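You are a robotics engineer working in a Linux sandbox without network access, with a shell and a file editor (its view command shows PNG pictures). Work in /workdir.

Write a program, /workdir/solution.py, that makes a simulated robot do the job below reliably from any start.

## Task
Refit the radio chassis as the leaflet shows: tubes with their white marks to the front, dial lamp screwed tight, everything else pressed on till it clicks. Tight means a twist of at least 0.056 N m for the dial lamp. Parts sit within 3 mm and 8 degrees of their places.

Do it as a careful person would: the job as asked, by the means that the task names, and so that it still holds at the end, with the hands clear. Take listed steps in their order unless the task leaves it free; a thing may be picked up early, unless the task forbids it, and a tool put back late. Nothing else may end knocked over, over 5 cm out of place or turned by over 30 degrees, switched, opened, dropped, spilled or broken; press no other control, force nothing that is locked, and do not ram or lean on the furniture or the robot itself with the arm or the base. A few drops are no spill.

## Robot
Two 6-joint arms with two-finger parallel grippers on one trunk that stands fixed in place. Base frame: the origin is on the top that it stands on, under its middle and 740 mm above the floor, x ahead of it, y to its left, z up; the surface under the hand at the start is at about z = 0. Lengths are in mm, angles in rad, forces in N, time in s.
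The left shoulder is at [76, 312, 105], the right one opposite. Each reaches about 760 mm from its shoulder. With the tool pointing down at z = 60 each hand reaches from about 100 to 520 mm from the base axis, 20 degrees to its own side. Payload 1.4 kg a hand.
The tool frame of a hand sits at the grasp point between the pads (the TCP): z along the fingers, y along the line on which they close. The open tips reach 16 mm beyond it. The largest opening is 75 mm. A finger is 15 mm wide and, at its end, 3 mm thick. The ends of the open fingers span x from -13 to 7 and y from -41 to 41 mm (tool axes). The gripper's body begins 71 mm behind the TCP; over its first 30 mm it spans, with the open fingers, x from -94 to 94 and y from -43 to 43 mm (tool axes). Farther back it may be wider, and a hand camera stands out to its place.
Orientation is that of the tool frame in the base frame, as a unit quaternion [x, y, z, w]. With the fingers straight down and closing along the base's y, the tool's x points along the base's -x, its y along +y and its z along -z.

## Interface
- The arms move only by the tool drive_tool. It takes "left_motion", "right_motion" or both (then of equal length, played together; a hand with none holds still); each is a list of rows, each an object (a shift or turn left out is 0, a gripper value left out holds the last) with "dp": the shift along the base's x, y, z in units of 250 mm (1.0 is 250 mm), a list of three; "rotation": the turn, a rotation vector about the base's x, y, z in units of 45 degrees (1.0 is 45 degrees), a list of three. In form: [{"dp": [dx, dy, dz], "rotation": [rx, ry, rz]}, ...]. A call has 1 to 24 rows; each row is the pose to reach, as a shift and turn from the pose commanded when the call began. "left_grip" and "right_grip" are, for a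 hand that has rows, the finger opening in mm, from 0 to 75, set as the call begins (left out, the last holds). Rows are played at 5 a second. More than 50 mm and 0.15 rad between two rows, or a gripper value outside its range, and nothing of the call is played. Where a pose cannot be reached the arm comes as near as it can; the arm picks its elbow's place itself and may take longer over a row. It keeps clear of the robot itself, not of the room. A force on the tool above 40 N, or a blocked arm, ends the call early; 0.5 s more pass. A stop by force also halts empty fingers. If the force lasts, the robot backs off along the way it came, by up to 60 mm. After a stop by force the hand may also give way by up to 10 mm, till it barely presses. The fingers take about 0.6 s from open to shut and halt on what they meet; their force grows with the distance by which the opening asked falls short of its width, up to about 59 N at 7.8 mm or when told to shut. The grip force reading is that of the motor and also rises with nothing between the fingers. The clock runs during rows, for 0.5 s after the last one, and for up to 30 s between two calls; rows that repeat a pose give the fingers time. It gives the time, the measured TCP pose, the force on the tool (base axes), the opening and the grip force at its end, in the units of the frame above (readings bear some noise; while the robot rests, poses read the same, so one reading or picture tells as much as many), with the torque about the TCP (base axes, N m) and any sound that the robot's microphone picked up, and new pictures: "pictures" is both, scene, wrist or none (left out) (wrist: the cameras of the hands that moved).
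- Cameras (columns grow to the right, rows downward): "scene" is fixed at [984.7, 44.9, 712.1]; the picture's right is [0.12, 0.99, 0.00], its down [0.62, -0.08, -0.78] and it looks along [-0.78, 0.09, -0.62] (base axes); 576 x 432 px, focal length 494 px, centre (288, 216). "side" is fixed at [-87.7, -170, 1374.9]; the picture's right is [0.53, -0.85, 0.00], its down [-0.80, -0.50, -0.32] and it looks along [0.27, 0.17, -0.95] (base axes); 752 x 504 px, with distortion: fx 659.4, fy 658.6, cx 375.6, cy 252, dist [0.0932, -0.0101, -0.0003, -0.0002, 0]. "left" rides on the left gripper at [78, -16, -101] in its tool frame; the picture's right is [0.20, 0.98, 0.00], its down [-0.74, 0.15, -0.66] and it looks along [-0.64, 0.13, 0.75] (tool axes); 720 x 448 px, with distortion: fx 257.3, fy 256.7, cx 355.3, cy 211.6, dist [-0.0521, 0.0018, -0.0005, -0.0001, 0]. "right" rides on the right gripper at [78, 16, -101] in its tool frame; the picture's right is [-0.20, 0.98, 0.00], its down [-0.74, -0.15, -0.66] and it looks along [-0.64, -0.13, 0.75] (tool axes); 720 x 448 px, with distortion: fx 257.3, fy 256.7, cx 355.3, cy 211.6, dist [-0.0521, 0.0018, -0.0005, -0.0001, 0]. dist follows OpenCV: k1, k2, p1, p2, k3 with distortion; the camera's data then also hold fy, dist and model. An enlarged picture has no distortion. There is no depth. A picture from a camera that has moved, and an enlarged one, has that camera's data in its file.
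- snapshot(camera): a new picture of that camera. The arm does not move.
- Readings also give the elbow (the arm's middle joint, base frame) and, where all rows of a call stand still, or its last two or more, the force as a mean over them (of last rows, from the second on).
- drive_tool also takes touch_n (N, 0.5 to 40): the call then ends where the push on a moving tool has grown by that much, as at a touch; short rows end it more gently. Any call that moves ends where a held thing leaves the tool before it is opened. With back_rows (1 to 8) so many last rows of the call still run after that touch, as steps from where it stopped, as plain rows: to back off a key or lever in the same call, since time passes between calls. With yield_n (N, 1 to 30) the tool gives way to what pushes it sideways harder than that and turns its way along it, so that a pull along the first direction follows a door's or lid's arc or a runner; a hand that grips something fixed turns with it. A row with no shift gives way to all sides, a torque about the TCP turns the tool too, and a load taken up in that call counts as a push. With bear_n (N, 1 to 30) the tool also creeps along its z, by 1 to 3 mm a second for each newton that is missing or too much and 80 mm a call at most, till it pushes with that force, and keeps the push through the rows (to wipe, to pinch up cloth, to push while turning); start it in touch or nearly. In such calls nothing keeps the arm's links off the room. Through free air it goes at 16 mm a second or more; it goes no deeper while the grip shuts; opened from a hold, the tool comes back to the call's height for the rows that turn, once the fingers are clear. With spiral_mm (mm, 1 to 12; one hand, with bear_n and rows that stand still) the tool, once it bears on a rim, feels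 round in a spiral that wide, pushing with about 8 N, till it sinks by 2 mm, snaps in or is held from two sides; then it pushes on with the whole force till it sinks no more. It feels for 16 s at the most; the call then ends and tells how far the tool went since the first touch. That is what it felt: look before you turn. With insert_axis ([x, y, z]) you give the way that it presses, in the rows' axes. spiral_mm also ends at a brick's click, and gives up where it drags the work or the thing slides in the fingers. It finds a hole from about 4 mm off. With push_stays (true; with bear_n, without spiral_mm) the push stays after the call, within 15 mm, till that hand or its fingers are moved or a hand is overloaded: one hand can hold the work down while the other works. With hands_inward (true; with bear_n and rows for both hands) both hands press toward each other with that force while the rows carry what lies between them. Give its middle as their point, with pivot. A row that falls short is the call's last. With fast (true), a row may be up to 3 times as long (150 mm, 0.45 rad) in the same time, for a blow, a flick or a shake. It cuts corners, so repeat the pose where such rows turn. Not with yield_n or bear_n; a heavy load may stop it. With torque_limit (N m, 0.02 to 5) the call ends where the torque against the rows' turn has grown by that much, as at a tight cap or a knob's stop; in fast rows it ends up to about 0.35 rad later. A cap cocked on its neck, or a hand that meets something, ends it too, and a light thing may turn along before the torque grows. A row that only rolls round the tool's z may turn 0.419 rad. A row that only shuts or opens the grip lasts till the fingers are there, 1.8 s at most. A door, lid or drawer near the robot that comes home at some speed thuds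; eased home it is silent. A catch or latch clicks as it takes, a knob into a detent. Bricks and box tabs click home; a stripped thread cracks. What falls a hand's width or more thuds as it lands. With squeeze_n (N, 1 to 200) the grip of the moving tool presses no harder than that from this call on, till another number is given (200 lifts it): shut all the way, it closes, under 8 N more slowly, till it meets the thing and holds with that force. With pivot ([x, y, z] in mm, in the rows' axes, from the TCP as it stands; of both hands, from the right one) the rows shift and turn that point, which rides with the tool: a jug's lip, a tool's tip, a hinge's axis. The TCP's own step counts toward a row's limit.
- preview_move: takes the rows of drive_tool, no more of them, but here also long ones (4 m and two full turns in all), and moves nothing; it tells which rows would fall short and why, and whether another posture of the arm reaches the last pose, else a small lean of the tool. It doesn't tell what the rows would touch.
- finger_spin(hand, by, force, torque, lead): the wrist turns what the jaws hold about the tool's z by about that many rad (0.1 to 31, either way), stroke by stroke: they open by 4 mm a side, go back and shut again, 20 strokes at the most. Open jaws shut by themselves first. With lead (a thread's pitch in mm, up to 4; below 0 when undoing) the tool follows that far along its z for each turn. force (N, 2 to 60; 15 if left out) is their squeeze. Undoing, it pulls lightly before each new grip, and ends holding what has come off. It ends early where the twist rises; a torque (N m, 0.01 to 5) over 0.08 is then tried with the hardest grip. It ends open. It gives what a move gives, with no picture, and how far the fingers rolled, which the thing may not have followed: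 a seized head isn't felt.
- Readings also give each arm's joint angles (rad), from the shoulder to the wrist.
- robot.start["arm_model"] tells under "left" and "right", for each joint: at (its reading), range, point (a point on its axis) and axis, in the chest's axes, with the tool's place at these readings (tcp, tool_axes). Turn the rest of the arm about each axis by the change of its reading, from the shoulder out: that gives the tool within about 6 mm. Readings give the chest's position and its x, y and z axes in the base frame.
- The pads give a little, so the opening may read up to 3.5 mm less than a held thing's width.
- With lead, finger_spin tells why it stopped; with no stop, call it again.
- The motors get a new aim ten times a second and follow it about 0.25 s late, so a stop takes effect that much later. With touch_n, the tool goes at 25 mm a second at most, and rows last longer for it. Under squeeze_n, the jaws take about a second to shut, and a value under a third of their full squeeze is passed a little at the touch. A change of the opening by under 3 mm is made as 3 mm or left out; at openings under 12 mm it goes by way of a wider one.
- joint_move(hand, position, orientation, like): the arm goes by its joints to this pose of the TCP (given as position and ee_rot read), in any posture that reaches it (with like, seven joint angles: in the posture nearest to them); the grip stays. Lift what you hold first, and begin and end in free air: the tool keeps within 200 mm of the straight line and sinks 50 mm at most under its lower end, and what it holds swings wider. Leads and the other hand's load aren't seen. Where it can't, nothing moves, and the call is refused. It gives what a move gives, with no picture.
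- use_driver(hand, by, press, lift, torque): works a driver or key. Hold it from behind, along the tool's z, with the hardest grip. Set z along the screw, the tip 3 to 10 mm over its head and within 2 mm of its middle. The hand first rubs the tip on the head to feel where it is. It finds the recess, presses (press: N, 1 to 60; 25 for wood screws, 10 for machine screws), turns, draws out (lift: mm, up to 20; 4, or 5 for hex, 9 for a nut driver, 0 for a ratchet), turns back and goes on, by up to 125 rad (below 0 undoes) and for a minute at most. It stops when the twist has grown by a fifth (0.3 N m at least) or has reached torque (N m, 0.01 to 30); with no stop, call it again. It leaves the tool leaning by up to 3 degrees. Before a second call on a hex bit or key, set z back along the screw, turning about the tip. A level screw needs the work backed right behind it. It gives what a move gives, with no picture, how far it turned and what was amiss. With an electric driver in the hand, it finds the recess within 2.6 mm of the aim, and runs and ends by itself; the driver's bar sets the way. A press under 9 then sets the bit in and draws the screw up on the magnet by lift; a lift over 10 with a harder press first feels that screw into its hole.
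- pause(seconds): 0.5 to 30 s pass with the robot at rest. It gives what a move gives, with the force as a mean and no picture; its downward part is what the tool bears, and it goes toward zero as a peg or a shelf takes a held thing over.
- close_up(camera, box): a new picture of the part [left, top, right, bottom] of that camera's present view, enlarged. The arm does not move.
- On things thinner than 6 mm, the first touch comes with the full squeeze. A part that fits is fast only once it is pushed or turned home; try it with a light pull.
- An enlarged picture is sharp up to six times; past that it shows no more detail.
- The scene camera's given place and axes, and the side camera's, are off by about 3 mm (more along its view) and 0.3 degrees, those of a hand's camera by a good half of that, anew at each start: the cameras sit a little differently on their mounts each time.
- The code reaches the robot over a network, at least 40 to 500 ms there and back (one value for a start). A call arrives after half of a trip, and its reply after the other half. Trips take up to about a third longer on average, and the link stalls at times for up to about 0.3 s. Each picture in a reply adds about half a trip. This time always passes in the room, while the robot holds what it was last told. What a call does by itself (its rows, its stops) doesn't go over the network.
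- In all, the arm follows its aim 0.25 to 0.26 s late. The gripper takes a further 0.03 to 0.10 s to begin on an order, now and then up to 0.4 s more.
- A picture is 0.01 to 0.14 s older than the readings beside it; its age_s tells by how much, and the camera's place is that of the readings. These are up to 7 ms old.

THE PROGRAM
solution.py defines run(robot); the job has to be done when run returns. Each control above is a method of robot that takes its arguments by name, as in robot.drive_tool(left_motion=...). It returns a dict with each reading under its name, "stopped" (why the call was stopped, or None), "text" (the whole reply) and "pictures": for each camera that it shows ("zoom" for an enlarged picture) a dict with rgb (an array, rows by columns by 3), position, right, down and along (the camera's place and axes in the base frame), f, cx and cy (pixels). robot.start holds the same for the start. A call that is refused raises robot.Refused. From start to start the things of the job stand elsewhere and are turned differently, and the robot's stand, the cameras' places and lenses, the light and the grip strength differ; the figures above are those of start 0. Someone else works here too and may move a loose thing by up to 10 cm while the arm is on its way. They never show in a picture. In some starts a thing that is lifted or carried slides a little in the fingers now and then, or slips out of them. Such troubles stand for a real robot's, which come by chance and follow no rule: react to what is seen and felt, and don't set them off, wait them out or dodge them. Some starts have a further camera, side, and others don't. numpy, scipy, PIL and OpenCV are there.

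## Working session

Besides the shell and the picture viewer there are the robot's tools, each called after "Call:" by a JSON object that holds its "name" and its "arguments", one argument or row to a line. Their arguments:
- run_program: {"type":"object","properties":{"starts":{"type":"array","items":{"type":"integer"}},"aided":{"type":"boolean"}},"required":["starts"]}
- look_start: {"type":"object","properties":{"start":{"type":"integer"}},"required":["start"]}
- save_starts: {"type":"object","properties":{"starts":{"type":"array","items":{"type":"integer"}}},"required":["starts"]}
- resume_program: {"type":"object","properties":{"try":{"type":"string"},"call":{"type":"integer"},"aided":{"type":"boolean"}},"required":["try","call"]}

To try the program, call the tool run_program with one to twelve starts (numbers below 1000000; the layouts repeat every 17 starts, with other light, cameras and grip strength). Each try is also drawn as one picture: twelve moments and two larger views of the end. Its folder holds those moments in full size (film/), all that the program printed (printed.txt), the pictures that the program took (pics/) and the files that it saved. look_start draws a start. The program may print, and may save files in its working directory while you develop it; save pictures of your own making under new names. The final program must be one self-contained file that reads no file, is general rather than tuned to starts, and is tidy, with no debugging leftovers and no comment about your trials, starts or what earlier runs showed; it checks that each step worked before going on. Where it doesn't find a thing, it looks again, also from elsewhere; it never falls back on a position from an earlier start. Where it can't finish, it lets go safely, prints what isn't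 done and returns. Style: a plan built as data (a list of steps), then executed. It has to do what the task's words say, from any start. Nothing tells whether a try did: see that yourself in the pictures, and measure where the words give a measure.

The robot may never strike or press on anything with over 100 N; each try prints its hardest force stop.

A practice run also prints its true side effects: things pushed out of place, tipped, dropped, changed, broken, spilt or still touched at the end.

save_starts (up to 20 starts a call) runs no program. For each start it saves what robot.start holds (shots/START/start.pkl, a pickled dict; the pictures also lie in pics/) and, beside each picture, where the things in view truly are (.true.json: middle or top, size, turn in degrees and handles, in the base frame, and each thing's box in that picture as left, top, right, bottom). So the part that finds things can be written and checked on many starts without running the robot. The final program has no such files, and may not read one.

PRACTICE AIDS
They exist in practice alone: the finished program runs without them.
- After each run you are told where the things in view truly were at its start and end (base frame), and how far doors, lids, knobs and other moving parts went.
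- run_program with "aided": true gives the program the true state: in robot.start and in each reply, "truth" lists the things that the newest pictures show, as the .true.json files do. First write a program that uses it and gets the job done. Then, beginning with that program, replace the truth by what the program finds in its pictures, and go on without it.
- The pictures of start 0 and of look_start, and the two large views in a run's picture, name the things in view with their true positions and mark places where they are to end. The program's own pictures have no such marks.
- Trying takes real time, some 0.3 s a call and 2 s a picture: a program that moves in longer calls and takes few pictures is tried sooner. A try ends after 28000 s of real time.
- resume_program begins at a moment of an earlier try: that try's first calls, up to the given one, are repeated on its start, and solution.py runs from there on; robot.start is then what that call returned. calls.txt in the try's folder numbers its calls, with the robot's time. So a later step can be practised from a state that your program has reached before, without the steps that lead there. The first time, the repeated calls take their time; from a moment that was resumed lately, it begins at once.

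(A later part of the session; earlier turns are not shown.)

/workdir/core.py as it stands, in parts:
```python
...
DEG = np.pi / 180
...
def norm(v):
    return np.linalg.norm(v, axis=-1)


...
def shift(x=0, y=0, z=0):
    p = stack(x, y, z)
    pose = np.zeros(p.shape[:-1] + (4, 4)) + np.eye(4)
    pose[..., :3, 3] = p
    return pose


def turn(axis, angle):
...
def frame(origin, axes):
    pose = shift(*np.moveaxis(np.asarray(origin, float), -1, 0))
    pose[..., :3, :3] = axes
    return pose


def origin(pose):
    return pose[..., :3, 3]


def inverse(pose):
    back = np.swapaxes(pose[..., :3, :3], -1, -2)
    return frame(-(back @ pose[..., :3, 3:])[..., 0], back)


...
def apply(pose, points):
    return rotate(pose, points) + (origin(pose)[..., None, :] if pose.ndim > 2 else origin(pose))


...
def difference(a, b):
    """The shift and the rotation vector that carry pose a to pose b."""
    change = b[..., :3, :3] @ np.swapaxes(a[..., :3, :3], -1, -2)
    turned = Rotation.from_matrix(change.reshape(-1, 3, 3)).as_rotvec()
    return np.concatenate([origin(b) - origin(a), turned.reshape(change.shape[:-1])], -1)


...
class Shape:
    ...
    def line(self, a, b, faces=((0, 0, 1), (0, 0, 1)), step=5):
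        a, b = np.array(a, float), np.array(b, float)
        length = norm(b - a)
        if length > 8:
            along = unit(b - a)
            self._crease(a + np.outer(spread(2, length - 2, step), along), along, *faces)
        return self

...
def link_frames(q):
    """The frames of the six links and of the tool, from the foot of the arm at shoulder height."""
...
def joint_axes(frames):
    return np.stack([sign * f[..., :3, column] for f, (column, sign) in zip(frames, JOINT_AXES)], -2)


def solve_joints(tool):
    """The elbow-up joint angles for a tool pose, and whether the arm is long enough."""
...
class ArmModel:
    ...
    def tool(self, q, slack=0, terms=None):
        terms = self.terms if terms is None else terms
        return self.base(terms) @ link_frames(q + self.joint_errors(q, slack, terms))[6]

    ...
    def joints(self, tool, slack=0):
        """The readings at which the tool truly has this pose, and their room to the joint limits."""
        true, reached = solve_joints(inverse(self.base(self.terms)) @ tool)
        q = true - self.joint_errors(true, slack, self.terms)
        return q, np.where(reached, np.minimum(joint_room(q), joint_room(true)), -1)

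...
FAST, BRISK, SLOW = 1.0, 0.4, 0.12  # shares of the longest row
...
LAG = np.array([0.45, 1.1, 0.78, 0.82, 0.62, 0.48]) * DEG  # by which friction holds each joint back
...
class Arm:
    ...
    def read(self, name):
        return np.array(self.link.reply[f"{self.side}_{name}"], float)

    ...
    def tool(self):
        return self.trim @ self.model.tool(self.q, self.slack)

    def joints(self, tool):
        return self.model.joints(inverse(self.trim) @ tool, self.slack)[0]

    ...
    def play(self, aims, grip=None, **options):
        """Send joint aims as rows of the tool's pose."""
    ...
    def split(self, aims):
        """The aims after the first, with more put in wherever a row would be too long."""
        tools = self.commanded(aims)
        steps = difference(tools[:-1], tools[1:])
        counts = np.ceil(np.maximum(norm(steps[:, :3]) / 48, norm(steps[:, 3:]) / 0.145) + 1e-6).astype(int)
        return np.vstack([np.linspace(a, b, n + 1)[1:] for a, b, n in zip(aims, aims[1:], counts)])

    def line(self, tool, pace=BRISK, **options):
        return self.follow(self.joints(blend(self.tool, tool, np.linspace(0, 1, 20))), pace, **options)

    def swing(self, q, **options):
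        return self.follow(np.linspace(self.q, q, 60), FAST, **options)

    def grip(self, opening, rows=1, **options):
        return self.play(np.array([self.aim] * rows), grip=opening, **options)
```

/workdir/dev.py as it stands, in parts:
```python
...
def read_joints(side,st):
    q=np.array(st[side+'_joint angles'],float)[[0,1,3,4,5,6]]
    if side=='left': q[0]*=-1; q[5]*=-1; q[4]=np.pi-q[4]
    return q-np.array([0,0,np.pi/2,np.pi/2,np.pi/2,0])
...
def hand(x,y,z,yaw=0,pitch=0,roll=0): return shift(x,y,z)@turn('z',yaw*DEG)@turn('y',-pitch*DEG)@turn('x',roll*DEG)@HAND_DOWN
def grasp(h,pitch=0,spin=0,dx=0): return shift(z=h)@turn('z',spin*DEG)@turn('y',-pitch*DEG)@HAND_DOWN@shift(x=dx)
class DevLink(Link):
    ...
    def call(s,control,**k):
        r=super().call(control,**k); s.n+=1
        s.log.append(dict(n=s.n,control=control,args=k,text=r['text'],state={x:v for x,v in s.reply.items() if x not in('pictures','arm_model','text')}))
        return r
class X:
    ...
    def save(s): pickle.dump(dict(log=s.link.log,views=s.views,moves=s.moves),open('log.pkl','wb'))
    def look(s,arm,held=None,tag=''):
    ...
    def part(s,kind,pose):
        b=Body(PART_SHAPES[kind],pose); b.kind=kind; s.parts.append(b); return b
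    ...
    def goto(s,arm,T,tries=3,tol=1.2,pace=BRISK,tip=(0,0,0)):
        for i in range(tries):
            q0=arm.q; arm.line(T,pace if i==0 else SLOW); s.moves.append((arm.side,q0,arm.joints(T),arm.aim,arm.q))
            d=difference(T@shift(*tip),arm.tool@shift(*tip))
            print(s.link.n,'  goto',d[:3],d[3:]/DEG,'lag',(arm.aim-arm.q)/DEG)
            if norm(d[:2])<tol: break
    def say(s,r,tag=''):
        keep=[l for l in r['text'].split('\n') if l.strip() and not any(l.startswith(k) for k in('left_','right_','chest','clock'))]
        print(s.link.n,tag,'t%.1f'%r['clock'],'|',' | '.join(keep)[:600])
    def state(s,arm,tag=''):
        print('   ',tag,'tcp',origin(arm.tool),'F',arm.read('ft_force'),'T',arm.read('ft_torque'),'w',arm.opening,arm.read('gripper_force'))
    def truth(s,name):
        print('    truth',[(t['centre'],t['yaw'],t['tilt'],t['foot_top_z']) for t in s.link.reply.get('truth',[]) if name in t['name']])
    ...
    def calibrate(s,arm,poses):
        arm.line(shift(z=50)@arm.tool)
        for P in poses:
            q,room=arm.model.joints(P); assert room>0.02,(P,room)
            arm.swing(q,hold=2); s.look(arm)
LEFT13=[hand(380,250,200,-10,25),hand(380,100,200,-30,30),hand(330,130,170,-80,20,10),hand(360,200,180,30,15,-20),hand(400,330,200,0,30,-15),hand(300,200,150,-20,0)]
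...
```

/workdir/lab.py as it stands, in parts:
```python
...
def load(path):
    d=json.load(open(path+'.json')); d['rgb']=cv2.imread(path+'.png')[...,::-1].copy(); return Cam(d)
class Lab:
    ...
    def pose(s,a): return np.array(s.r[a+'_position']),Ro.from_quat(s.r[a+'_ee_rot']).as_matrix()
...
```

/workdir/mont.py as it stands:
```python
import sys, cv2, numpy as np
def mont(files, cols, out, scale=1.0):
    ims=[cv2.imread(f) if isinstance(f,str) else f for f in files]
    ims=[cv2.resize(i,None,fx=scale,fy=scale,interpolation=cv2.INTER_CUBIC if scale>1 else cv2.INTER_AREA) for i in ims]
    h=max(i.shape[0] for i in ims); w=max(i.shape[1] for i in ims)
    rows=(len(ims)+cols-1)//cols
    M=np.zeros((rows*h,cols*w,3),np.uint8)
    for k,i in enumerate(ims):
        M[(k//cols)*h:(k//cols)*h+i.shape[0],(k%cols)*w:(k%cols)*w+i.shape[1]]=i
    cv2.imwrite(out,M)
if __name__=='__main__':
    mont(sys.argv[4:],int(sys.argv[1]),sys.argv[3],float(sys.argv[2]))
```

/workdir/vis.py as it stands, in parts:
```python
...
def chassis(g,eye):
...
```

View /workdir/v/a.png

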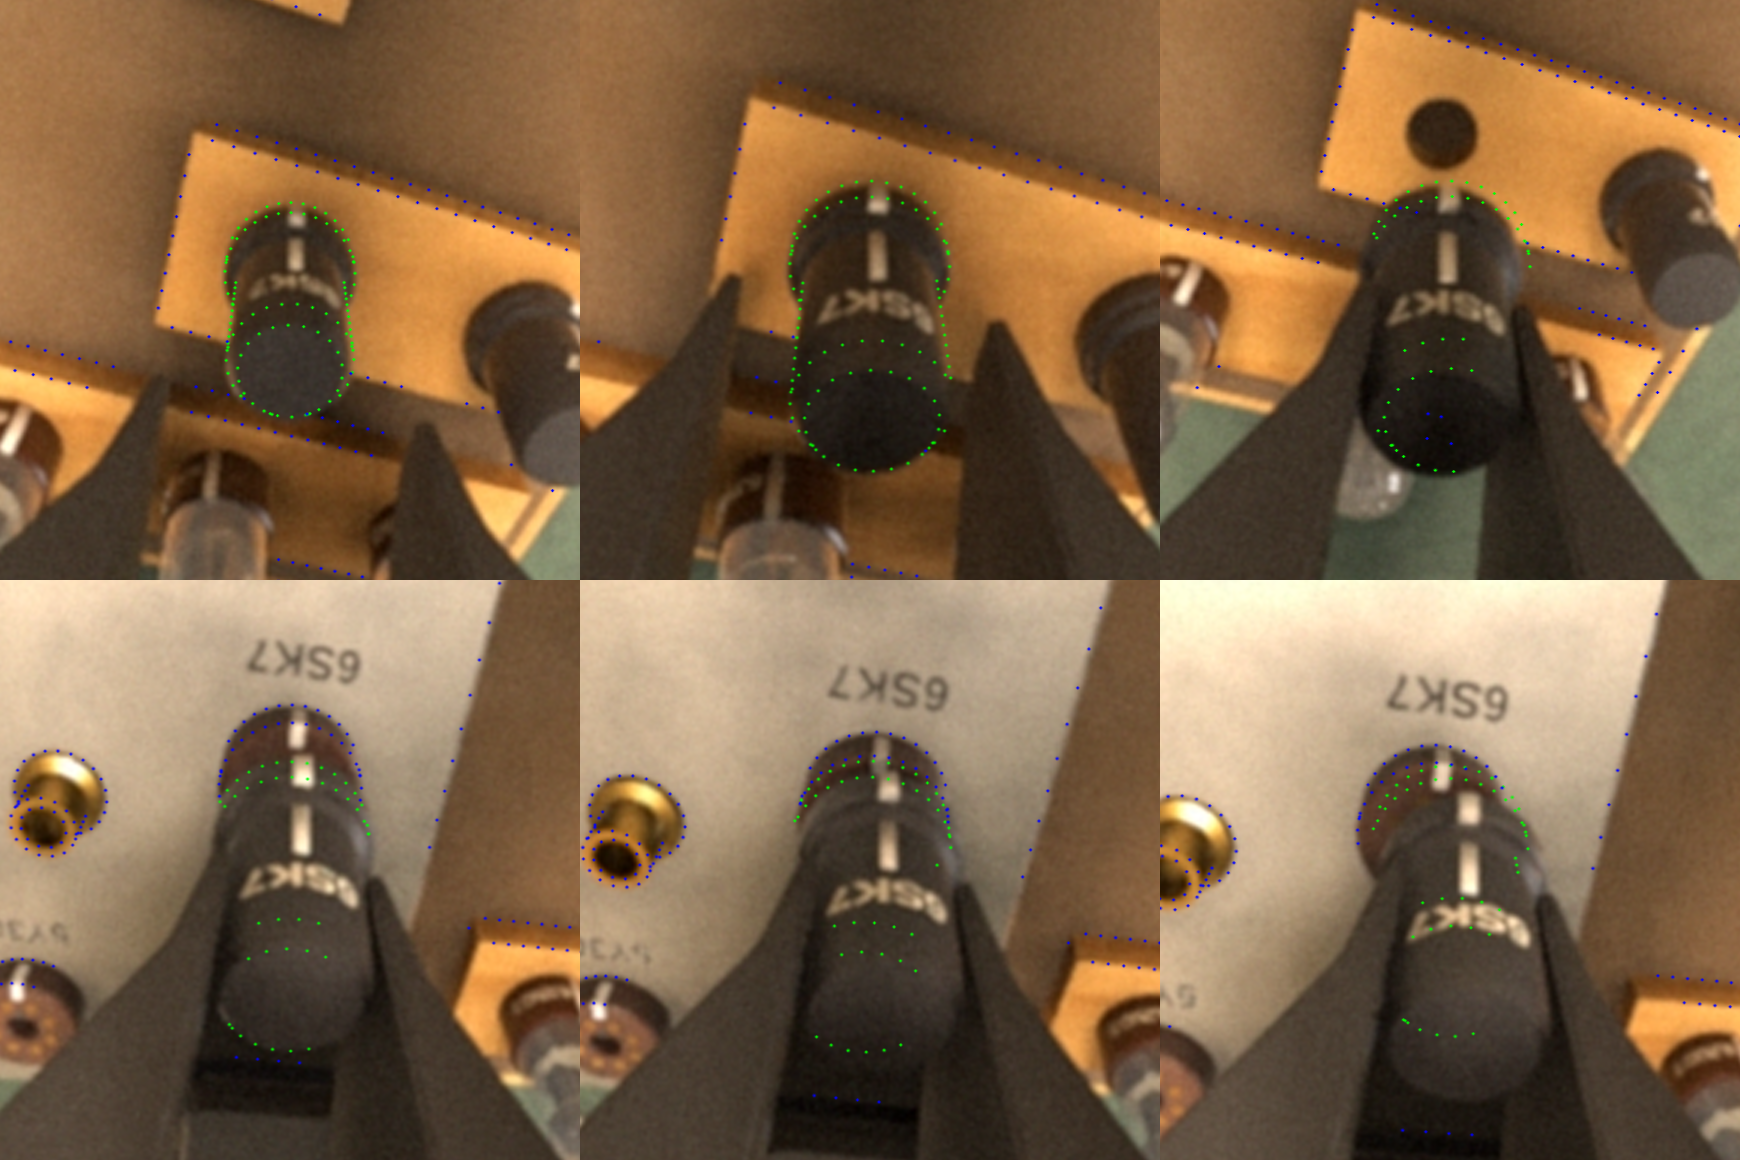

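```bash
cd /workdir; cat >> dev.py <<'E'
STIFF=np.array([80,80,80,10,10,10.])*1000
def jac(arm,point,q=None):
    fr=link_frames(arm.q if q is None else q); ax=joint_axes(fr); P=np.array([origin(f) for f in fr[:6]])+origin(arm.model.foot)
    return np.vstack([np.cross(ax,point-P).T,ax.T])
def trim(x,a,G,target,n=5,tol=.5,show=True):
    "lateral error of the part's tip taken out by j1, j4, j5"
    for i in range(n+1):
        tip=origin(a.tool@inverse(G)); e=(target-tip)[:2]
        if show: print('      trim',-e,'z %.1f'%tip[2])
        if norm(e)<tol or i==n: break
        J=jac(a,tip)[:2]*[1,0,0,1,1,0]; dq=np.linalg.lstsq(J,e,rcond=None)[0]
        big=np.abs(dq)*norm(J.T)>.2; aim=a.q+a.lead.mean(0)+big*(dq+np.sign(dq)*(a.lead[1]-a.lead[0])/2)
        a.play(np.array([aim]*2))
def force(a,q,F,point): return q+jac(a,point,q)[:3].T@np.array(F,float)/STIFF
E
cat > solution.py <<'E'
import sys,os; sys.path.insert(0,'/workdir')
from dev import *
def run(robot):
    x=X(robot,shift(340,30))
    try: (go if os.getcwd().endswith('13') else ident)(x)
    finally: x.save()
def ident(x):
    a=x.arms['left']; x.calibrate(a,LEFT13[:3]); rng=np.random.default_rng(0)
    a.swing(a.joints(hand(330,170,140,-5,10))); a.grip(0); D=[]
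    for j in (3,4,0,2,1):
        for i in range(16):
            d=rng.choice([-1,1])*rng.choice([.1,.2,.3,.5])*DEG; q0=a.q; aim=q0.copy(); aim[j]+=d+np.sign(d)*LAG[j]
            a.play(np.array([aim]*2)); D.append((j,d,a.q-q0)); print(j,'%.1f'%(d/DEG),(a.q-q0)/DEG)
    for T in (hand(300,195,66,-20,0),hand(290,120,66,-40,35)):
        a.swing(a.joints(shift(z=70)@T)); x.goto(a,T,2); x.look(a); q=a.q; tip=apply(a.tool,np.array([0,0,16.]))
        for F in ((0,0,-10),(0,0,-20),(0,0,-30),(6,0,-30),(-6,0,-30),(0,6,-30),(0,-6,-30),(0,0,-20),(0,0,-10),(0,0,0)):
            aim=force(a,q,F,tip); r=a.play(np.vstack([np.linspace(a.aim,aim,4)[1:],[aim]*3])); x.state(a,str(F)); print('        dq',(a.q-q)/DEG,'lag',(a.aim-a.q)/DEG,r['stopped'])
            x.moves.append(('force',a.q,a.aim,a.read('ft_force'),a.read('ft_torque')))
        a.line(shift(z=70)@T)
def go(x):
    a=x.arms['left']; B=x.board.pose; C=x.chassis.pose
    a.lead=np.array([[-.42,-1.3,-1.3,-.7,-.6,-.5],[.42,1.05,.95,.8,.6,.5]])*DEG
    tubes=[x.part(k,B@shift(*at,12)@turn('z',yw*DEG)) for k,at,yw in (('black',(0,305),10),('black',(0,370),-25),('small',(75,240),-15),('small',(75,305),20),('large',(75,370),0))]
    x.calibrate(a,LEFT13)
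    p=tubes[0]; G=grasp(56,0,-5); T=p.pose@G
    a.swing(a.joints(shift(z=75)@T)); x.goto(a,shift(z=45)@T,1); a.grip(45); v=x.look(a)
    x.goto(a,T); v=x.look(a)
    a.grip(0,squeeze_n=30); x.state(a); v=x.look(a); G=inverse(p.pose)@a.tool; print('G',G[:3])
    x.goto(a,shift(z=75)@a.tool,1); v=x.look(a,(p,G)); x.truth('black'); print(apply(a.tool@inverse(G),np.array([0,0,32.])))
    seat=C@shift(-24,140,49)
    a.line(shift(z=35)@seat@G)
    def rel(tag):
        P=a.tool@inverse(G); d=difference(seat,P); t=[t for t in x.link.reply['truth'] if 'black' in t['name'] and t['centre'][1]<250]
        print('  ',tag,d[:3],d[3:]/DEG,'F',a.read('ft_force'),'truth-est',t and (np.array(t[0]['centre'])-apply(P,np.array([0,0,32.])),t[0]['tilt'],t[0]['yaw']))
    for dx,dy,yw in ((0,0,0),(1.5,0,0),(-1.5,0,0),(0,1.5,0),(0,-1.5,0),(3,0,0),(0,-3,0),(0,0,8),(0,0,16),(0,0,0)):
        print('=====',dx,dy,yw); S=seat@shift(dx,dy)@turn('z',yw*DEG)
        a.line(shift(z=24)@S@G); a.line(shift(z=15)@S@G,SLOW); v=x.look(a,(p,G))
        tip=origin(a.tool@inverse(G)); J=jac(a,tip); drift=J[:3,1]/J[2,1]*(60-tip[2])
        trim(x,a,G,origin(S)-drift); rel('hover')
        q=a.q; tip=origin(a.tool@inverse(G)); aim=q+a.lead.mean(0); aim[1]=q[1]+a.lead[1,1]+(56-tip[2])/J[2,1]
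        r=a.play(np.vstack([np.linspace(a.aim,aim,4)[1:],[aim]*2])); rel('land')
        q=a.q; tip=origin(a.tool@inverse(G))
        for F in (10,20,30) if dx==dy==0 else (10,):
            P=a.tool@inverse(G); goal=shift(z=-3)@a.tool; aim=force(a,a.joints(goal),(0,0,-F),origin(P))
            r=a.play(np.vstack([np.linspace(a.aim,aim,4)[1:],[aim]*3])); rel('F%d'%F)
            if 'sound' in r['text'] or 'click' in r['text']: x.say(r)
        v=x.look(a,(p,G)); rel('seen')
        if dx==dy==yw==0:
            try: x.link.call('close_up',camera='scene',box=[170,170,330,290])
            except Exception as e: print(e)
        for F in (0,10,20,30):
            P=a.tool@inverse(G)
            if origin(P)[2]>60: break
            aim=force(a,a.joints(shift(z=6)@a.tool),(0,0,F),origin(P)); r=a.play(np.vstack([np.linspace(a.aim,aim,4)[1:],[aim]*2])); rel('pull%d'%F)
            if 'sound' in r['text'] or 'click' in r['text']: x.say(r)
        a.line(shift(z=30)@S@G)
E
```

```text
(no output)
```

Call:
{"name": "run_program", "arguments": {
  "starts": [13,30],
  "aided": true
}}

```text
start 13: the program ran to its end; ended at 175 s after 150 calls; force stops 0; side effects: rd metal1 is still touched; picture: runs/011_start13/film.png
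truly, at the start (base frame, mm): radio chassis middle [352.0, 30.0, 57.0], turned -90.0 degrees; large glass tube middle [415.0, 400.0, 67.0], turned -90.0 degrees; small glass tube middle [415.0, 335.0, 53.0], turned -70.0 degrees; small glass tube middle [415.0, 270.0, 53.0], turned -105.0 degrees; black metal tube middle [340.0, 400.0, 44.0], turned -115.0 degrees; black metal tube middle [340.0, 335.0, 44.0], turned -80.0 degrees; silver tube shield middle [477.0, -192.0, 27.0], turned 52.0 degrees; silver tube shield middle [252.0, -400.0, 27.0], turned -139.0 degrees; copper coil cover middle [482.0, -262.0, 24.0], turned -28.0 degrees; copper coil cover middle [440.0, -367.0, 27.0], turned -2.0 degrees; cream knob middle [337.0, -213.0, 19.0], turned -174.0 degrees; cream knob middle [148.0, -248.0, 10.0], turned 149.0 degrees; cream knob middle [199.0, -336.0, 15.0], turned -128.0 degrees; dial lamp middle [265.0, 310.0, 33.0], turned -90.0 degrees; brown felt board middle [340.0, 30.0, 13.0], turned -90.0 degrees; radio leaflet middle [625.0, 20.0, 133.0], turned -89.0 degrees
truly, at the end (base frame, mm): radio chassis middle [352.0, 30.0, 57.0], turned -90.0 degrees; large glass tube middle [415.0, 400.0, 67.0], turned -90.0 degrees; small glass tube middle [415.0, 335.0, 53.0], turned -70.0 degrees; small glass tube middle [415.0, 270.0, 53.0], turned -105.0 degrees; black metal tube middle [340.0, 400.0, 44.0], turned -115.0 degrees; black metal tube middle [329.0, 169.0, 126.0], turned -85.0 degrees; silver tube shield middle [477.0, -192.0, 27.0], turned 52.0 degrees; silver tube shield middle [252.0, -400.0, 27.0], turned -139.0 degrees; copper coil cover middle [482.0, -261.0, 24.0], turned -21.0 degrees; copper coil cover middle [440.0, -367.0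, 27.0], turned -2.0 degrees; cream knob middle [337.0, -213.0, 19.0], turned -174.0 degrees; cream knob middle [148.0, -248.0, 10.0], turned 149.0 degrees; cream knob middle [199.0, -336.0, 15.0], turned -128.0 degrees; dial lamp middle [265.0, 310.0, 33.0], turned -90.0 degrees; brown felt board middle [340.0, 30.0, 13.0], turned -90.0 degrees; radio leaflet middle [625.0, 20.0, 133.0], turned -89.0 degrees
uth-est (array([ 0.51,  0.32, 13.91]), 1, -77.0)
   pull10 [-2.25 -0.19 11.54] [1.09 2.51 8.15] F [-0.4  0.3 -1.8] truth-est (array([ 0.81,  0.7 , 13.49]), 2, -77.0)
===== 0 0 16
126 look  q0.74 n678 [-0.42  0.69 -3.08] [ 0.3   0.26 -0.  ]
      trim [-0.2   1.32] z 61.7
      trim [1.22 0.44] z 61.1
      trim [-0.84 -0.15] z 61.4
      trim [ 0.28 -0.24] z 61.3
   hover [ 0.54 -0.33 12.26] [ 0.1   0.05 16.06] F [-1.1 -0.6 -0.1] truth-est (array([ 0.43, -0.62, 16.74]), 1, -69.0)
   land [-0.91 -1.22  5.35] [ 0.75  1.28 15.83] F [-2.2  0.5 -1. ] truth-est (array([ 1.14,  0.54, 16.66]), 1, -69.0)
   F10 [ 2.52 -0.91 -5.04] [ 0.99  1.3  15.95] F [-1.3  0.1  4.8] truth-est (array([ 0.69, -0.64, 17.06]), 1, -69.0)
   F20 [ 3.62 -0.86 -6.09] [ 1.04  1.14 15.93] F [ 0.3 -0.4 21.5] truth-est (array([-0.33, -0.65, 18.1 ]), 1, -69.0)
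   F30 [ 1.76 -0.21 -9.55] [ 1.38  1.73 16.08] F [ 0.8 -0.3 30.1] truth-est (array([ 1.18, -1.16, 21.58]), 1, -69.0)
134 look  q0.73 n588 [ 0.36 -0.27  4.66] [-0.38 -0.5  -0.12]
   seen [ 2.58 -0.84 -4.91] [ 0.93  1.29 15.96] F [ 0.8 -0.3 30.1] truth-est (array([ 0.64, -0.75, 16.92]), 1, -69.0)
   pull0 [ 3.69 -2.32  0.47] [ 0.3   0.75 15.8 ] F [-1.6  1.  -0.8] truth-est (array([-0.12,  0.43, 11.53]), 1, -69.0)
   pull10 [-4.56 -0.54 11.63] [ 0.58  1.97 15.87] F [-0.2  0.1 -1.8] truth-est (array([ 1.43, -0.29, 12.39]), 2, -69.0)
===== 0 0 0
140 look  q0.73 n776 [-0.2   0.05 -4.78] [0.35 0.54 0.1 ]
      trim [-0.48 -0.79] z 57.7
      trim [ 0.13 -0.2 ] z 57.0
   hover [-0.22 -0.04  8.04] [0.24 0.56 0.08] F [-0.8 -0.2 -0.2] truth-est (array([-0.09, -1.83, 17.96]), 0, -85.0)
   land [-0.89 -0.65  5.9 ] [ 0.34  1.   -0.02] F [-2.2  0.8 -0.9] truth-est (array([ 0.34, -1.16, 17.11]), 0, -85.0)
   F10 [ 3.89 -1.78 -5.17] [0.41 0.95 0.08] F [ 0.3 -0.4  6.1] truth-est (array([ 0.58, -1.  , 17.18]), 0, -85.0)
   F20 [ 4.09 -1.69 -6.29] [0.48 0.98 0.16] F [ 0.1  0.3 20.6] truth-est (array([ 0.36, -1.04, 18.3 ]), 0, -85.0)
   F30 [ 2.35 -0.89 -9.19] [0.71 1.5  0.12] F [-0.4  0.6 28.4] truth-est (array([ 1.81, -1.71, 21.21]), 0, -85.0)
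146 look  q0.74 n716 [ 0.49 -1.03  4.25] [-0.26 -0.5  -0.18]
   seen [ 3.3  -2.16 -4.94] [ 0.45  1.   -0.06] F [-0.4  0.6 28.4] truth-est (array([ 1.14, -0.59, 16.95]), 0, -85.0)
   pull0 [ 1.41 -4.    0.13] [ 0.24  0.88 -0.49] F [-2.9  1.8 -2.6] truth-est (array([ 1.1 ,  1.14, 12.87]), 1, -85.0)
   pull10 [-4.71 -0.44 11.86] [ 0.8   2.07 -0.32] F [-1.   0.9 -2.3] truth-est (array([ 0.56,  0.89, 13.16]), 2, -85.0)

start 30: the program ran to its end; ended at 146 s after 118 calls; force stops 1, the hardest at 40 N; side effects: none; picture: runs/011_start30/film.png
truly, at the start (base frame, mm): radio chassis middle [352.0, 30.0, 57.0], turned -90.0 degrees; large glass tube middle [415.0, 400.0, 67.0], turned -90.0 degrees; small glass tube middle [415.0, 335.0, 53.0], turned -70.0 degrees; small glass tube middle [415.0, 270.0, 53.0], turned -105.0 degrees; black metal tube middle [340.0, 400.0, 44.0], turned -115.0 degrees; black metal tube middle [340.0, 335.0, 44.0], turned -80.0 degrees; silver tube shield middle [477.0, -192.0, 27.0], turned 52.0 degrees; silver tube shield middle [252.0, -400.0, 27.0], turned -139.0 degrees; copper coil cover middle [482.0, -262.0, 24.0], turned -28.0 degrees; copper coil cover middle [440.0, -367.0, 27.0], turned -2.0 degrees; cream knob middle [337.0, -213.0, 19.0], turned -174.0 degrees; cream knob middle [148.0, -248.0, 10.0], turned 149.0 degrees; cream knob middle [199.0, -336.0, 15.0], turned -128.0 degrees; dial lamp middle [265.0, 310.0, 33.0], turned -90.0 degrees; brown felt board middle [340.0, 30.0, 13.0], turned -90.0 degrees; radio leaflet middle [625.0, 20.0, 133.0], turned -89.0 degrees
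truly, at the end (base frame, mm): radio chassis middle [352.0, 30.0, 57.0], turned -90.0 degrees; large glass tube middle [415.0, 400.0, 67.0], turned -90.0 degrees; small glass tube middle [415.0, 335.0, 53.0], turned -70.0 degrees; small glass tube middle [415.0, 270.0, 53.0], turned -105.0 degrees; black metal tube middle [340.0, 400.0, 44.0], turned -115.0 degrees; black metal tube middle [340.0, 335.0, 44.0], turned -80.0 degrees; silver tube shield middle [477.0, -192.0, 27.0], turned 52.0 degrees; silver tube shield middle [252.0, -400.0, 27.0], turned -139.0 degrees; copper coil cover middle [482.0, -261.0, 24.0], turned -21.0 degrees; copper coil cover middle [440.0, -367.0, 27.0], turned -2.0 degrees; cream knob middle [337.0, -213.0, 19.0], turned -174.0 degrees; cream knob middle [148.0, -248.0, 10.0], turned 149.0 degrees; cream knob middle [199.0, -336.0, 15.0], turned -128.0 degrees; dial lamp middle [265.0, 310.0, 33.0], turned -90.0 degrees; brown felt board middle [340.0, 30.0, 13.0], turned -90.0 degrees; radio leaflet middle [625.0, 20.0, 133.0], turned -89.0 degrees
.17  1.28  1.34 -1.87  0.02  0.13] None
    (0, 0, 0) tcp [302.54 194.71  62.74] F [-0.1  0.3 -0.6] T [ 0.   -0.04  0.  ] w 0.0 41.1
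        dq [ 0.    0.4   0.11 -0.4   0.    0.  ] lag [ 0.   -0.4  -0.11  0.4   0.    0.  ] None
105   goto [-1.74  0.01 -0.02] [0.15 0.56 0.1 ] lag [-0.04  0.87  1.07 -1.53  0.57  0.79]
106   goto [-1.2  -0.3   2.55] [-0.42 -0.4  -0.06] lag [ 0.41 -0.17  0.55 -0.84 -0.45  0.62]
107 look  q0.63 n582 [ 0.33  0.32 -0.58] [ 0.07  0.   -0.1 ]
    (0, 0, -10) tcp [287.07 124.56  64.49] F [-1.1 -1.4  6.7] T [-0.02 -0.09  0.01] w 0.0 41.3
        dq [0.23 0.23 0.23 0.92 0.29 0.23] lag [-0.23  1.78  2.33  5.66 -0.41 -0.25] None
    (0, 0, -20) tcp [284.42 125.89  60.53] F [ 0.5 -1.2 15.8] T [-0.04 -0.11  0.  ] w 0.0 41.6
        dq [0.11 0.8  0.29 1.49 0.23 0.23] lag [-0.11  3.22  4.84 11.66 -0.48 -0.27] None
    (0, 0, -30) tcp [282.44 127.44  58.01] F [ 1.  -1.5 19.6] T [-0.08 -0.12 -0.04] w 0.0 42.0
        dq [0.11 0.8  0.69 1.6  0.23 0.23] lag [-0.11  5.23  7.   18.12 -0.6  -0.3 ] None
    (6, 0, -30) tcp [283.91 126.43  58.45] F [-3.7  0.5 22.3] T [-0.1   0.01 -0.03] w 0.0 41.9
        dq [ 0.23  0.92  0.63  1.2  -0.11  0.34] lag [ 0.57  4.94  6.03 12.12 -4.17  0.63] None
    (-6, 0, -30) tcp [282.11 127.17  57.47] F [ 1.6  0.3 18.7] T [-0.08 -0.05 -0.07] w 0.0 41.6
        dq [-0.11  0.92  0.69  1.6   0.23  0.23] lag [-0.68  5.28  8.03 24.52  3.31 -1.34] None
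    (0, 6, -30) tcp [283.19 127.78  57.65] F [-5.2 -5.6 22. ] T [-0.13  0.    0.06] w 0.0 41.2
        dq [ 0.23  0.92  0.69  1.49 -0.17  0.92] lag [ 0.79  5.24  7.8  23.18 -5.17  0.21] None
    (0, -6, -30) tcp [285.13 125.78  58.42] F [-10.4   7.   33.1] T [ 0.11  0.04 -0.03] w 0.0 41.7
        dq [0.23 0.92 0.8  0.63 0.63 0.52] lag [-1.24  4.98  6.09 14.14  3.96 -1.78] None
    (0, 0, -20) tcp [291.81 124.29  61.15] F [-10.3   5.5  26.2] T [-0.02  0.28 -0.08] w 0.0 41.2
        dq [ 0.29  0.34  1.49 -1.78 -0.29  0.74] lag [-0.29  3.68  3.64 14.92  0.04 -0.79] None
    (0, 0, -10) tcp [298.06 120.8   64.4 ] F [-0.9  0.5  0.2] T [ 0.03 -0.05  0.01] w 0.0 0.0
        dq [ 0.23 -0.06  2.01 -4.3  -1.09  0.74] lag [0. 0. 0. 0. 0. 0.] stopped in row 3 (left hand): the force on the tool passed its limit at 40 N (the readings are from after the stop); the commanded pose is now the measured one
    (0, 0, 0) tcp [291.43 124.32  65.14] F [-1.3  1.  -1.7] T [ 0.   -0.05 -0.03] w 0.0 0.0
        dq [ 0.23 -0.06  0.8  -0.69 -0.29  0.74] lag [-0.23  0.06 -0.8   0.69  0.29 -0.74] None
```

```bash
cd /workdir; cut -c1-170 runs/011_start13/printed.txt | sed 's/left joints allow a turn about the tool.s z of//; s/truth-est (array//' | sed -n '7,60p'; grep -v '^ *[0-9]* *goto' runs/011_start30/printed.txt | sed -n '4,105p' | cut -c1-130
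```

```text
15   goto [-1.09  1.14 -1.2 ] [ 0.08  0.43 -0.03] lag [-0.46  0.86  0.81 -0.81  0.56  0.32]
17 look  q0.73 n347 [ 0.68 -1.03  0.11] [-0.1   0.04 -0.41]
18   goto [-0.46 -0.57 -1.  ] [-0.03  0.58 -0.33] lag [ 0.27  0.59  1.19 -1.05  0.31 -0.46]
19 look  q0.74 n226 [-0.85 -0.13 -0.51] [0.13 0.19 0.23]
     tcp [338.19 334.84  64.51] F [ 0.  -1.1  3. ] T [0.05 0.02 0.01] w 24.8 27.0
21 look  q0.73 n221 [ 0.48 -0.44  0.04] [-0.06 -0.17 -0.07]
G [[-1.    0.09 -0.01 -1.41]
 [ 0.09  1.    0.   -0.36]
 [ 0.01  0.   -1.   52.55]]
22   goto [ 0.4  -0.9  -1.61] [-0.11  0.36 -0.17] lag [ 0.09  0.66 -1.23  0.65  0.   -0.16]
23 look  q0.69 n408 [ 0.58  1.34 -0.57] [-0.03 -0.2   0.18]
    truth [([340.0, 400.0, 44.0], -115.0, 0, [12.0, 76.0]), ([340.0, 334.0, 117.0], -80.0, 0, [85.0, 149.0])]
[340.92 335.38 116.81]
===== 0 0 0
27 look  q0.74 n788 [-1.02 -0.07 -0.14] [0.01 0.18 0.03]
      trim [-1.22 -0.55] z 62.3
      trim [ 0.95 -0.5 ] z 61.5
      trim [ 0.52 -1.95] z 61.6
      trim [-0.62  0.36] z 61.9
      trim [ 2.16 -1.23] z 61.4
      trim [ 0.34 -0.35] z 61.7
   hover [ 0.67 -0.5  12.72] [-0.04  0.04  0.31] F [ 0.4 -0.4 -0.6] ([-0.69, -1.53,  0.28]), 0, -90.0)
   land [-0.39  1.08  9.28] [0.58 0.8  0.3 ] F [-2.7  1.   1.7] ([-0.05, -1.75,  0.72]), 1, -90.0)
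   F10 [0.08 0.85 6.44] [0.66 1.01 0.3 ] F [ 0.6 -0.5  8.5] ([-0.65, -1.48,  0.56]), 2, -90.0)
   F20 [-0.31  1.66 -0.57] [0.94 1.39 0.12] F [ 0.   0.5 16.3] ([-0.46, -1.13,  1.59]), 1, -90.0)
   F30 [ -1.57   2.4  -14.04] [ 1.4   2.49 -0.07] F [-0.3 -0.4 20.5] ([-0.82, -1.61, 15.08]), 0, -89.0)
37 look  q0.73 n701 [-1.48 -0.47  1.87] [-0.04  0.03 -0.11]
   seen [ -3.07   1.9  -12.17] [ 1.37  2.51 -0.19] F [-0.3 -0.4 20.5] ([ 0.67, -1.13, 13.21]), 0, -89.0)
   pull0 [ -5.35   0.79 -10.56] [ 1.27  2.82 -0.49] F [-2.2  1.4 -4.4] ([ 2.78, -0.07, 11.61]), 0, -89.0)
   pull10 [-6.12  0.78 -9.18] [ 1.41  2.89 -0.52] F [ -0.5   1.8 -10.1] ([ 3.51,  0.01, 11.23]), 0, -89.0)
   pull20 [-26.15   6.73  21.89] [ 1.39  4.87 -0.35] F [ 0.   0.  -1.7] ([ 3.44,  0.06, 11.24]), 2, -89.0)
===== 1.5 0 0
45 look  q0.74 n779 [ 0.89  0.65 -1.79] [ 0.11  0.06 -0.06]
      trim [1.11 0.47] z 63.2
      trim [-1.92  0.58] z 63.2
      trim [ 2.   -0.39] z 62.7
      trim [ 0.63 -0.35] z 62.9
      trim [-1.33 -0.39] z 63.1
      trim [ 0.04 -0.05] z 62.9
   hover [ 1.98 -0.24 13.94] [ 0.01  0.16 -0.02] F [-0.4  0.7 -0.8] ([ 0.93, -1.76, 13.06]), 3, -89.0)
   land [ 1.17 -0.6   6.29] [ 0.5   1.5  -0.08] F [-1.7  1.3  0.2] ([ 0.99, -1.12, 12.72]), 1, -89.0)
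   F10 [ 6.12 -1.74 -1.19] [0.48 1.25 0.03] F [ 2.9 -1.2  8.8] ([ 1.18, -2.  , 13.19]), 1, -89.0)
53 look  q0.74 n732 [ 0.16 -0.53  0.3 ] [-0.05 -0.07  0.02]
   seen [ 6.34 -2.3  -0.88] [0.43 1.17 0.05] F [ 2.9 -1.2  8.8] ([ 1.  , -1.45, 12.89]), 1, -89.0)
   pull0 [ 3.84 -2.3  -0.08] [ 0.52  1.58 -0.07] F [-0.8  0.6 -1.8] ([ 1.27, -0.41, 13.09]), 1, -89.0)
   pull10 [-5.54  2.06 12.62] [1.12 2.97 0.  ] F [ 0.3 -0.2 -2.3] ([ 1.88, -0.44, 12.43]), 0, -89.0)
===== -1.5 0 0
59 look  q0.73 n787 [ 0.38  0.17 -0.53] [ 0.07 -0.05  0.09]
      trim [ 0.07 -0.34] z 61.7
   hover [-1.19 -0.45 12.69] [0.07 0.06 0.03] F [ 1.4 -0.4  1. ] ([ 1.16, -1.51, 13.31]), 3, -89.0)
   land [-2.09 -0.51  4.79] [ 0.75  1.4  -0.22] F [-1.5  0.7 -0.1] ([ 1.31, -1.07, 13.22]), 1, -89.0)
   F10 [ 2.18 -2.21 -1.38] [ 0.49  1.13 -0.04] F [ 1.5 -0.3  8.3] ([ 1.19, -0.52, 13.38]), 2, -89.0)
62 look  q0.74 n737 [-0.13  0.26  0.38] [0.02 0.01 0.04]
   seen [ 2.05 -1.93 -1.  ] [ 0.51  1.14 -0.  ] F [ 1.5 -0.3  8.3] ([ 1.32, -0.79, 13.01]), 2, -89.0)
3 0.3 [-0.11  0.    0.    0.57  0.11  0.  ]
3 0.2 [0.11 0.   0.   0.8  0.06 0.  ]
3 -0.1 [0. 0. 0. 0. 0. 0.]
3 -0.1 [0. 0. 0. 0. 0. 0.]
3 -0.5 [-0.11  0.    0.   -0.46 -0.06  0.  ]
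3 0.5 [0.11 0.   0.   0.57 0.06 0.  ]
3 0.3 [0.  0.  0.  0.8 0.  0. ]
3 0.3 [0.   0.   0.   0.8  0.   0.11]
3 0.3 [-0.17  0.    0.    0.69 -0.06 -0.11]
3 0.5 [0.06 0.   0.   0.63 0.06 0.11]
3 -0.5 [-0.06  0.    0.   -0.4  -0.06 -0.11]
3 0.1 [-0.11  0.    0.    0.46  0.    0.  ]
3 -0.5 [ 0.   0.   0.  -0.8  0.   0. ]
3 0.1 [0.   0.   0.   0.52 0.   0.  ]
3 0.3 [0.11 0.   0.   0.8  0.06 0.11]
3 0.1 [-0.11  0.    0.    0.4  -0.06 -0.11]
4 -0.5 [ 0.11  0.    0.    0.   -0.34  0.11]
4 -0.3 [0.06 0.   0.   0.   0.   0.  ]
4 -0.2 [0. 0. 0. 0. 0. 0.]
4 -0.2 [0. 0. 0. 0. 0. 0.]
4 -0.1 [0. 0. 0. 0. 0. 0.]
4 -0.1 [0. 0. 0. 0. 0. 0.]
4 -0.3 [-0.06  0.    0.    0.   -0.17  0.  ]
4 0.3 [0.06 0.   0.   0.   0.4  0.  ]
4 -0.3 [-0.06  0.    0.    0.   -0.23  0.  ]
4 0.2 [ 0.    0.    0.    0.    0.11 -0.11]
4 -0.5 [ 0.    0.    0.   -0.11 -0.17  0.11]
4 0.5 [-0.11  0.    0.    0.11  0.4  -0.11]
4 -0.3 [ 0.    0.    0.    0.   -0.23  0.  ]
4 0.3 [0.11 0.   0.   0.   0.4  0.11]
4 0.3 [-0.11  0.    0.    0.    0.   -0.11]
4 0.2 [0. 0. 0. 0. 0. 0.]
0 0.1 [ 0.29  0.    0.    0.   -0.11  0.  ]
0 0.3 [0.4 0.  0.  0.  0.  0. ]
0 0.3 [0.29 0.   0.   0.   0.   0.  ]
0 -0.2 [-0.4  0.   0.   0.   0.   0. ]
0 -0.2 [-0.4  0.   0.   0.   0.   0. ]
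0 0.5 [0.63 0.   0.   0.   0.   0.  ]
0 -0.5 [-0.52  0.    0.    0.    0.    0.11]
0 0.2 [0.29 0.   0.   0.   0.   0.  ]
0 0.3 [0.34 0.   0.   0.   0.   0.  ]
0 -0.2 [-0.34  0.    0.    0.    0.    0.  ]
0 0.3 [0.4 0.  0.  0.  0.  0. ]
0 0.2 [ 0.    0.    0.    0.    0.   -0.11]
0 0.2 [0.11 0.   0.   0.   0.   0.  ]
0 -0.5 [-0.69  0.    0.    0.    0.    0.  ]
0 -0.1 [-0.4  0.   0.   0.   0.   0. ]
0 0.3 [0.4 0.  0.  0.  0.  0. ]
2 -0.1 [ 0.    0.   -0.06  0.    0.    0.11]
2 -0.5 [-0.11  0.   -0.63  0.   -0.06 -0.11]
2 -0.5 [-0.11  0.   -0.29  0.    0.06  0.  ]
2 -0.1 [ 0.    0.   -0.11  0.    0.    0.  ]
2 0.5 [-0.06  0.    0.52  0.    0.    0.  ]
2 -0.1 [0.   0.   0.11 0.   0.   0.  ]
2 0.2 [0. 0. 0. 0. 0. 0.]
2 0.1 [ 0.    0.    0.    0.   -0.06  0.  ]
2 0.2 [0.   0.   0.06 0.   0.   0.  ]
2 0.5 [0.06 0.   0.4  0.   0.06 0.11]
2 0.1 [0. 0. 0. 0. 0. 0.]
2 0.1 [0. 0. 0. 0. 0. 0.]
2 0.2 [0.   0.   0.34 0.   0.   0.  ]
2 0.1 [-0.06  0.    0.17  0.   -0.06 -0.11]
2 0.1 [0.   0.   0.11 0.   0.   0.  ]
2 0.3 [0.06 0.   0.17 0.   0.06 0.11]
1 0.2 [ 0.    0.17  0.   -0.11  0.    0.  ]
1 0.3 [0.   0.69 0.   0.   0.   0.  ]
1 0.1 [-0.06  0.63  0.    0.11 -0.06 -0.11]
1 0.5 [0.   0.92 0.   0.   0.06 0.  ]
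1 -0.2 [-0.11 -0.23  0.    0.    0.    0.  ]
1 0.1 [0.17 0.69 0.   0.   0.   0.11]
1 0.3 [0.11 0.63 0.   0.   0.   0.  ]
1 0.5 [0.   0.8  0.   0.11 0.   0.  ]
1 -0.2 [-0.11 -0.11  0.    0.    0.   -0.11]
1 -0.5 [ 0.   -0.17  0.    0.    0.    0.  ]
1 -0.2 [0. 0. 0. 0. 0. 0.]
1 -0.2 [0. 0. 0. 0. 0. 0.]
1 0.3 [ 0.11  0.46  0.   -0.11  0.    0.11]
1 -0.5 [-0.11 -0.17  0.    0.11  0.   -0.11]
1 0.5 [0.   1.09 0.   0.11 0.   0.11]
1 -0.2 [ 0.11 -0.11  0.    0.    0.    0.  ]
92 look  q0.68 n777 [ 1.49  0.16 -0.49] [ 0.03  0.07 -0.2 ]
    (0, 0, -10) tcp [302.79 194.45  62.66] F [-0.5 -0.6  6.7] T [0.06 0.04 0.05] w 0.0 41.5
        dq [ 0.    0.4   0.23 -0.69  0.    0.  ] lag [ 0.    1.34  1.22 -1.75 -0.09  0.02] None
    (0, 0, -20) tcp [302.85 193.06  62.03] F [-0.5  0.  17.4] T [ 0.08  0.06 -0.02] w 0.0 41.9
        dq [-0.11  0.46  0.29 -0.92  0.   -0.11] lag [ 0.11  3.03  2.62 -3.97 -0.19  0.15] None
    (0, 0, -30) tcp [302.59 193.56  61.08] F [-0.5 -0.6 26.7] T [0.06 0.1  0.01] w 0.0 41.6
        dq [-0.11  0.57  0.4  -0.97 -0.11 -0.11] lag [ 0.11  4.65  3.96 -6.35 -0.17  0.16] None
    (6, 0, -30) tcp [304.15 193.66  60.31] F [-7.2  2.3 26.9] T [-0.04  0.11 -0.03] w 0.0 41.1
        dq [ 0.    0.8   0.29 -1.2  -0.29 -0.11] lag [  0.45   4.21   2.82 -14.27  -2.49   0.74] None
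    (-6, 0, -30) tcp [299.14 194.99  59.53] F [ 5.3 -0.7 26.6] T [ 0.01 -0.08 -0.03] w 0.0 41.1
        dq [-0.29  0.8   0.69 -0.4   0.23 -0.11] lag [-0.17  4.64  4.92  1.22  1.98 -0.41] None
    (0, 6, -30) tcp [300.98 195.86  60.51] F [-0.4 -4.1 25.9] T [-0.11  0.03  0.02] w 0.0 41.0
        dq [ 0.    0.57  0.63 -0.69 -0.52  0.  ] lag [ 1.04  4.75  4.26 -3.15 -5.58  1.42] None
    (0, -6, -30) tcp [303.05 192.59  61.2 ] F [-0.9  5.4 25.8] T [ 0.16 -0.03  0.03] w 0.0 41.5
        dq [-0.4   0.69  0.23 -0.97  0.29 -0.17] lag [-0.64  4.45  3.59 -9.85  5.24 -1.14] None
    (0, 0, -20) tcp [302.25 193.32  62.4 ] F [ 0.  -0.5 16.3] T [-0.02  0.    0.01] w 0.0 41.5
        dq [-0.11  0.46  0.23 -0.69  0.   -0.11] lag [ 0.11  3.03  2.68 -4.2  -0.19  0.15] None
    (0, 0, -10) tcp [302.43 193.46  62.88] F [-0.7  0.3  8.1] T [ 0.01  0.01 -0.01] w 0.0 41.6
        dq [-0.17  0.46  0.11 -0.57 -0.11 -0.11] lag [ 0.17  1.28  1.34 -1.87  0.02  0.13] None
    (0, 0, 0) tcp [302.54 194.71  62.74] F [-0.1  0.3 -0.6] T [ 0.   -0.04  0.  ] w 0.0 41.1
        dq [ 0.    0.4   0.11 -0.4   0.    0.  ] lag [ 0.   -0.4  -0.11  0.4   0.    0.  ] None
107 look  q0.63 n582 [ 0.33  0.32 -0.58] [ 0.07  0.   -0.1 ]
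```

```bash
cd /workdir; python3 - <<'E'
from dev import *
L=pickle.load(open('runs/011_start13/log.pkl','rb'))
for e in L['log'][31:42]:
    print(e['n'],[l for l in e['text'].split('\n') if not l.startswith(('left','right','chest'))],[k for k in e['state'] if not k.startswith(('left','right','chest'))],[(t['centre'],t['foot_top_z']) for t in e['state']['truth'] if 'black' in t['name'] and t['centre'][1]<250])
L=pickle.load(open('runs/011_start30/log.pkl','rb')); foot=shift(60,300,105)
for e in L['log'][9:26]:
    st=e['state']; q=read_joints('left',st); T=frame(st['left_position'],Rotation.from_quat(st['left_ee_rot']).as_matrix()); q2=solve_joints(inverse(foot)@T)[0]
    print(q/DEG,(q2-q)/DEG,origin(foot@link_frames(q)[6])-origin(T))
E
```

```text
32 ['clock: 38.4'] ['stopped', 'clock', 'truth', 'taken'] [([328.0, 168.0, 94.0], [62.0, 126.0])]
33 ['clock: 40.0'] ['stopped', 'clock', 'truth', 'taken'] [([328.0, 169.0, 91.0], [58.0, 123.0])]
34 ['clock: 41.7'] ['stopped', 'clock', 'truth', 'taken'] [([328.0, 169.0, 88.0], [55.0, 121.0])]
35 ['clock: 43.5', 'heard: snap'] ['stopped', 'clock', 'truth', 'taken', 'heard'] [([328.0, 170.0, 82.0], [49.0, 114.0])]
36 ['clock: 45.3'] ['stopped', 'clock', 'truth', 'taken', 'heard'] [([327.0, 170.0, 82.0], [49.0, 114.0])]
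37 ['taken'] ['stopped', 'clock', 'truth', 'taken', 'heard'] [([327.0, 170.0, 82.0], [49.0, 114.0])]
38 ['3.60 times; it has an f, cx and cy of its own'] ['stopped', 'clock', 'truth', 'taken', 'heard', '3.60 times; it has an f, cx and cy of its own'] [([327.0, 170.0, 82.0], [49.0, 114.0])]
39 ['clock: 47.1'] ['stopped', 'clock', 'truth', 'taken', 'heard', '3.60 times; it has an f, cx and cy of its own'] [([327.0, 170.0, 82.0], [49.0, 114.0])]
40 ['clock: 48.7'] ['stopped', 'clock', 'truth', 'taken', 'heard', '3.60 times; it has an f, cx and cy of its own'] [([327.0, 170.0, 83.0], [50.0, 115.0])]
41 ['clock: 50.2', 'heard: pop'] ['stopped', 'clock', 'truth', 'taken', 'heard', '3.60 times; it has an f, cx and cy of its own'] [([308.0, 176.0, 114.0], [81.0, 147.0])]
42 ['clock: 51.4'] ['stopped', 'clock', 'truth', 'taken', 'heard', '3.60 times; it has an f, cx and cy of its own'] [([330.0, 167.0, 123.0], [90.0, 156.0])]
[-24.92   6.42   3.28 -17.92  -2.88 -18.39] [-0.03 -0.06  0.04  0.06 -0.14 -0.02] [ 0.31 -0.4  -0.1 ]
[-24.81   6.42   3.28 -17.12  -2.82 -18.39] [-0.02 -0.02  0.07 -0.03  0.01  0.07] [0.19 0.01 0.22]
[-24.81   6.42   3.28 -17.12  -2.82 -18.39] [-0.01  0.01  0.02 -0.01  0.01  0.07] [0.09 0.01 0.12]
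[-24.81   6.42   3.28 -17.12  -2.82 -18.39] [-0.04 -0.09  0.13 -0.12 -0.03  0.06] [0.09 0.01 0.12]
[-24.92   6.42   3.28 -17.58  -2.88 -18.39] [ 0.02 -0.05  0.02 -0.06 -0.04  0.02] [-0.22 -0.19 -0.16]
[-24.81   6.42   3.28 -17.01  -2.82 -18.39] [-0.03 -0.01 -0.03  0.09 -0.05  0.06] [ 0.25 -0.19 -0.16]
[-24.81   6.42   3.28 -16.2   -2.82 -18.39] [-0.02  0.09 -0.09  0.09  0.03  0.04] [0.05 0.15 0.02]
[-24.81   6.42   3.28 -15.4   -2.82 -18.28] [-0.    0.05 -0.02  0.02 -0.04 -0.08] [-0.04 -0.03  0.14]
[-24.98   6.42   3.28 -14.71  -2.88 -18.39] [ 0.01  0.03 -0.07  0.02  0.02  0.09] [-0.2   0.   -0.14]
[-24.92   6.42   3.28 -14.08  -2.82 -18.28] [-0.01 -0.02  0.02 -0.03 -0.05 -0.11] [-0.07  0.02  0.01]
[-24.98   6.42   3.28 -14.48  -2.88 -18.39] [-0.03  0.09 -0.09  0.01 -0.01  0.05] [-0.28  0.21  0.05]
[-25.1    6.42   3.28 -14.03  -2.88 -18.39] [-0.04 -0.02 -0.   -0.02 -0.1   0.02] [-0.09 -0.06 -0.07]
[-25.1    6.42   3.28 -14.83  -2.88 -18.39] [-0.06 -0.02 -0.01  0.04 -0.04  0.03] [ 0.19  0.09 -0.18]
[-25.1    6.42   3.28 -14.31  -2.88 -18.39] [-0.02 -0.14  0.07 -0.09 -0.01  0.05] [ 0.01  0.02 -0.29]
[-24.98   6.42   3.28 -13.51  -2.82 -18.28] [-0.02 -0.05  0.01 -0.05 -0.09 -0.08] [-0.19 -0.01 -0.14]
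[-25.1    6.42   3.28 -13.11  -2.88 -18.39] [ 0.08  0.   -0.02 -0.    0.03  0.12] [-0.22 -0.32 -0.06]
[-24.98   6.42   3.28 -13.11  -3.22 -18.28] [-0.02 -0.14  0.14 -0.15  0.08 -0.09] [0.16 0.37 0.01]
```

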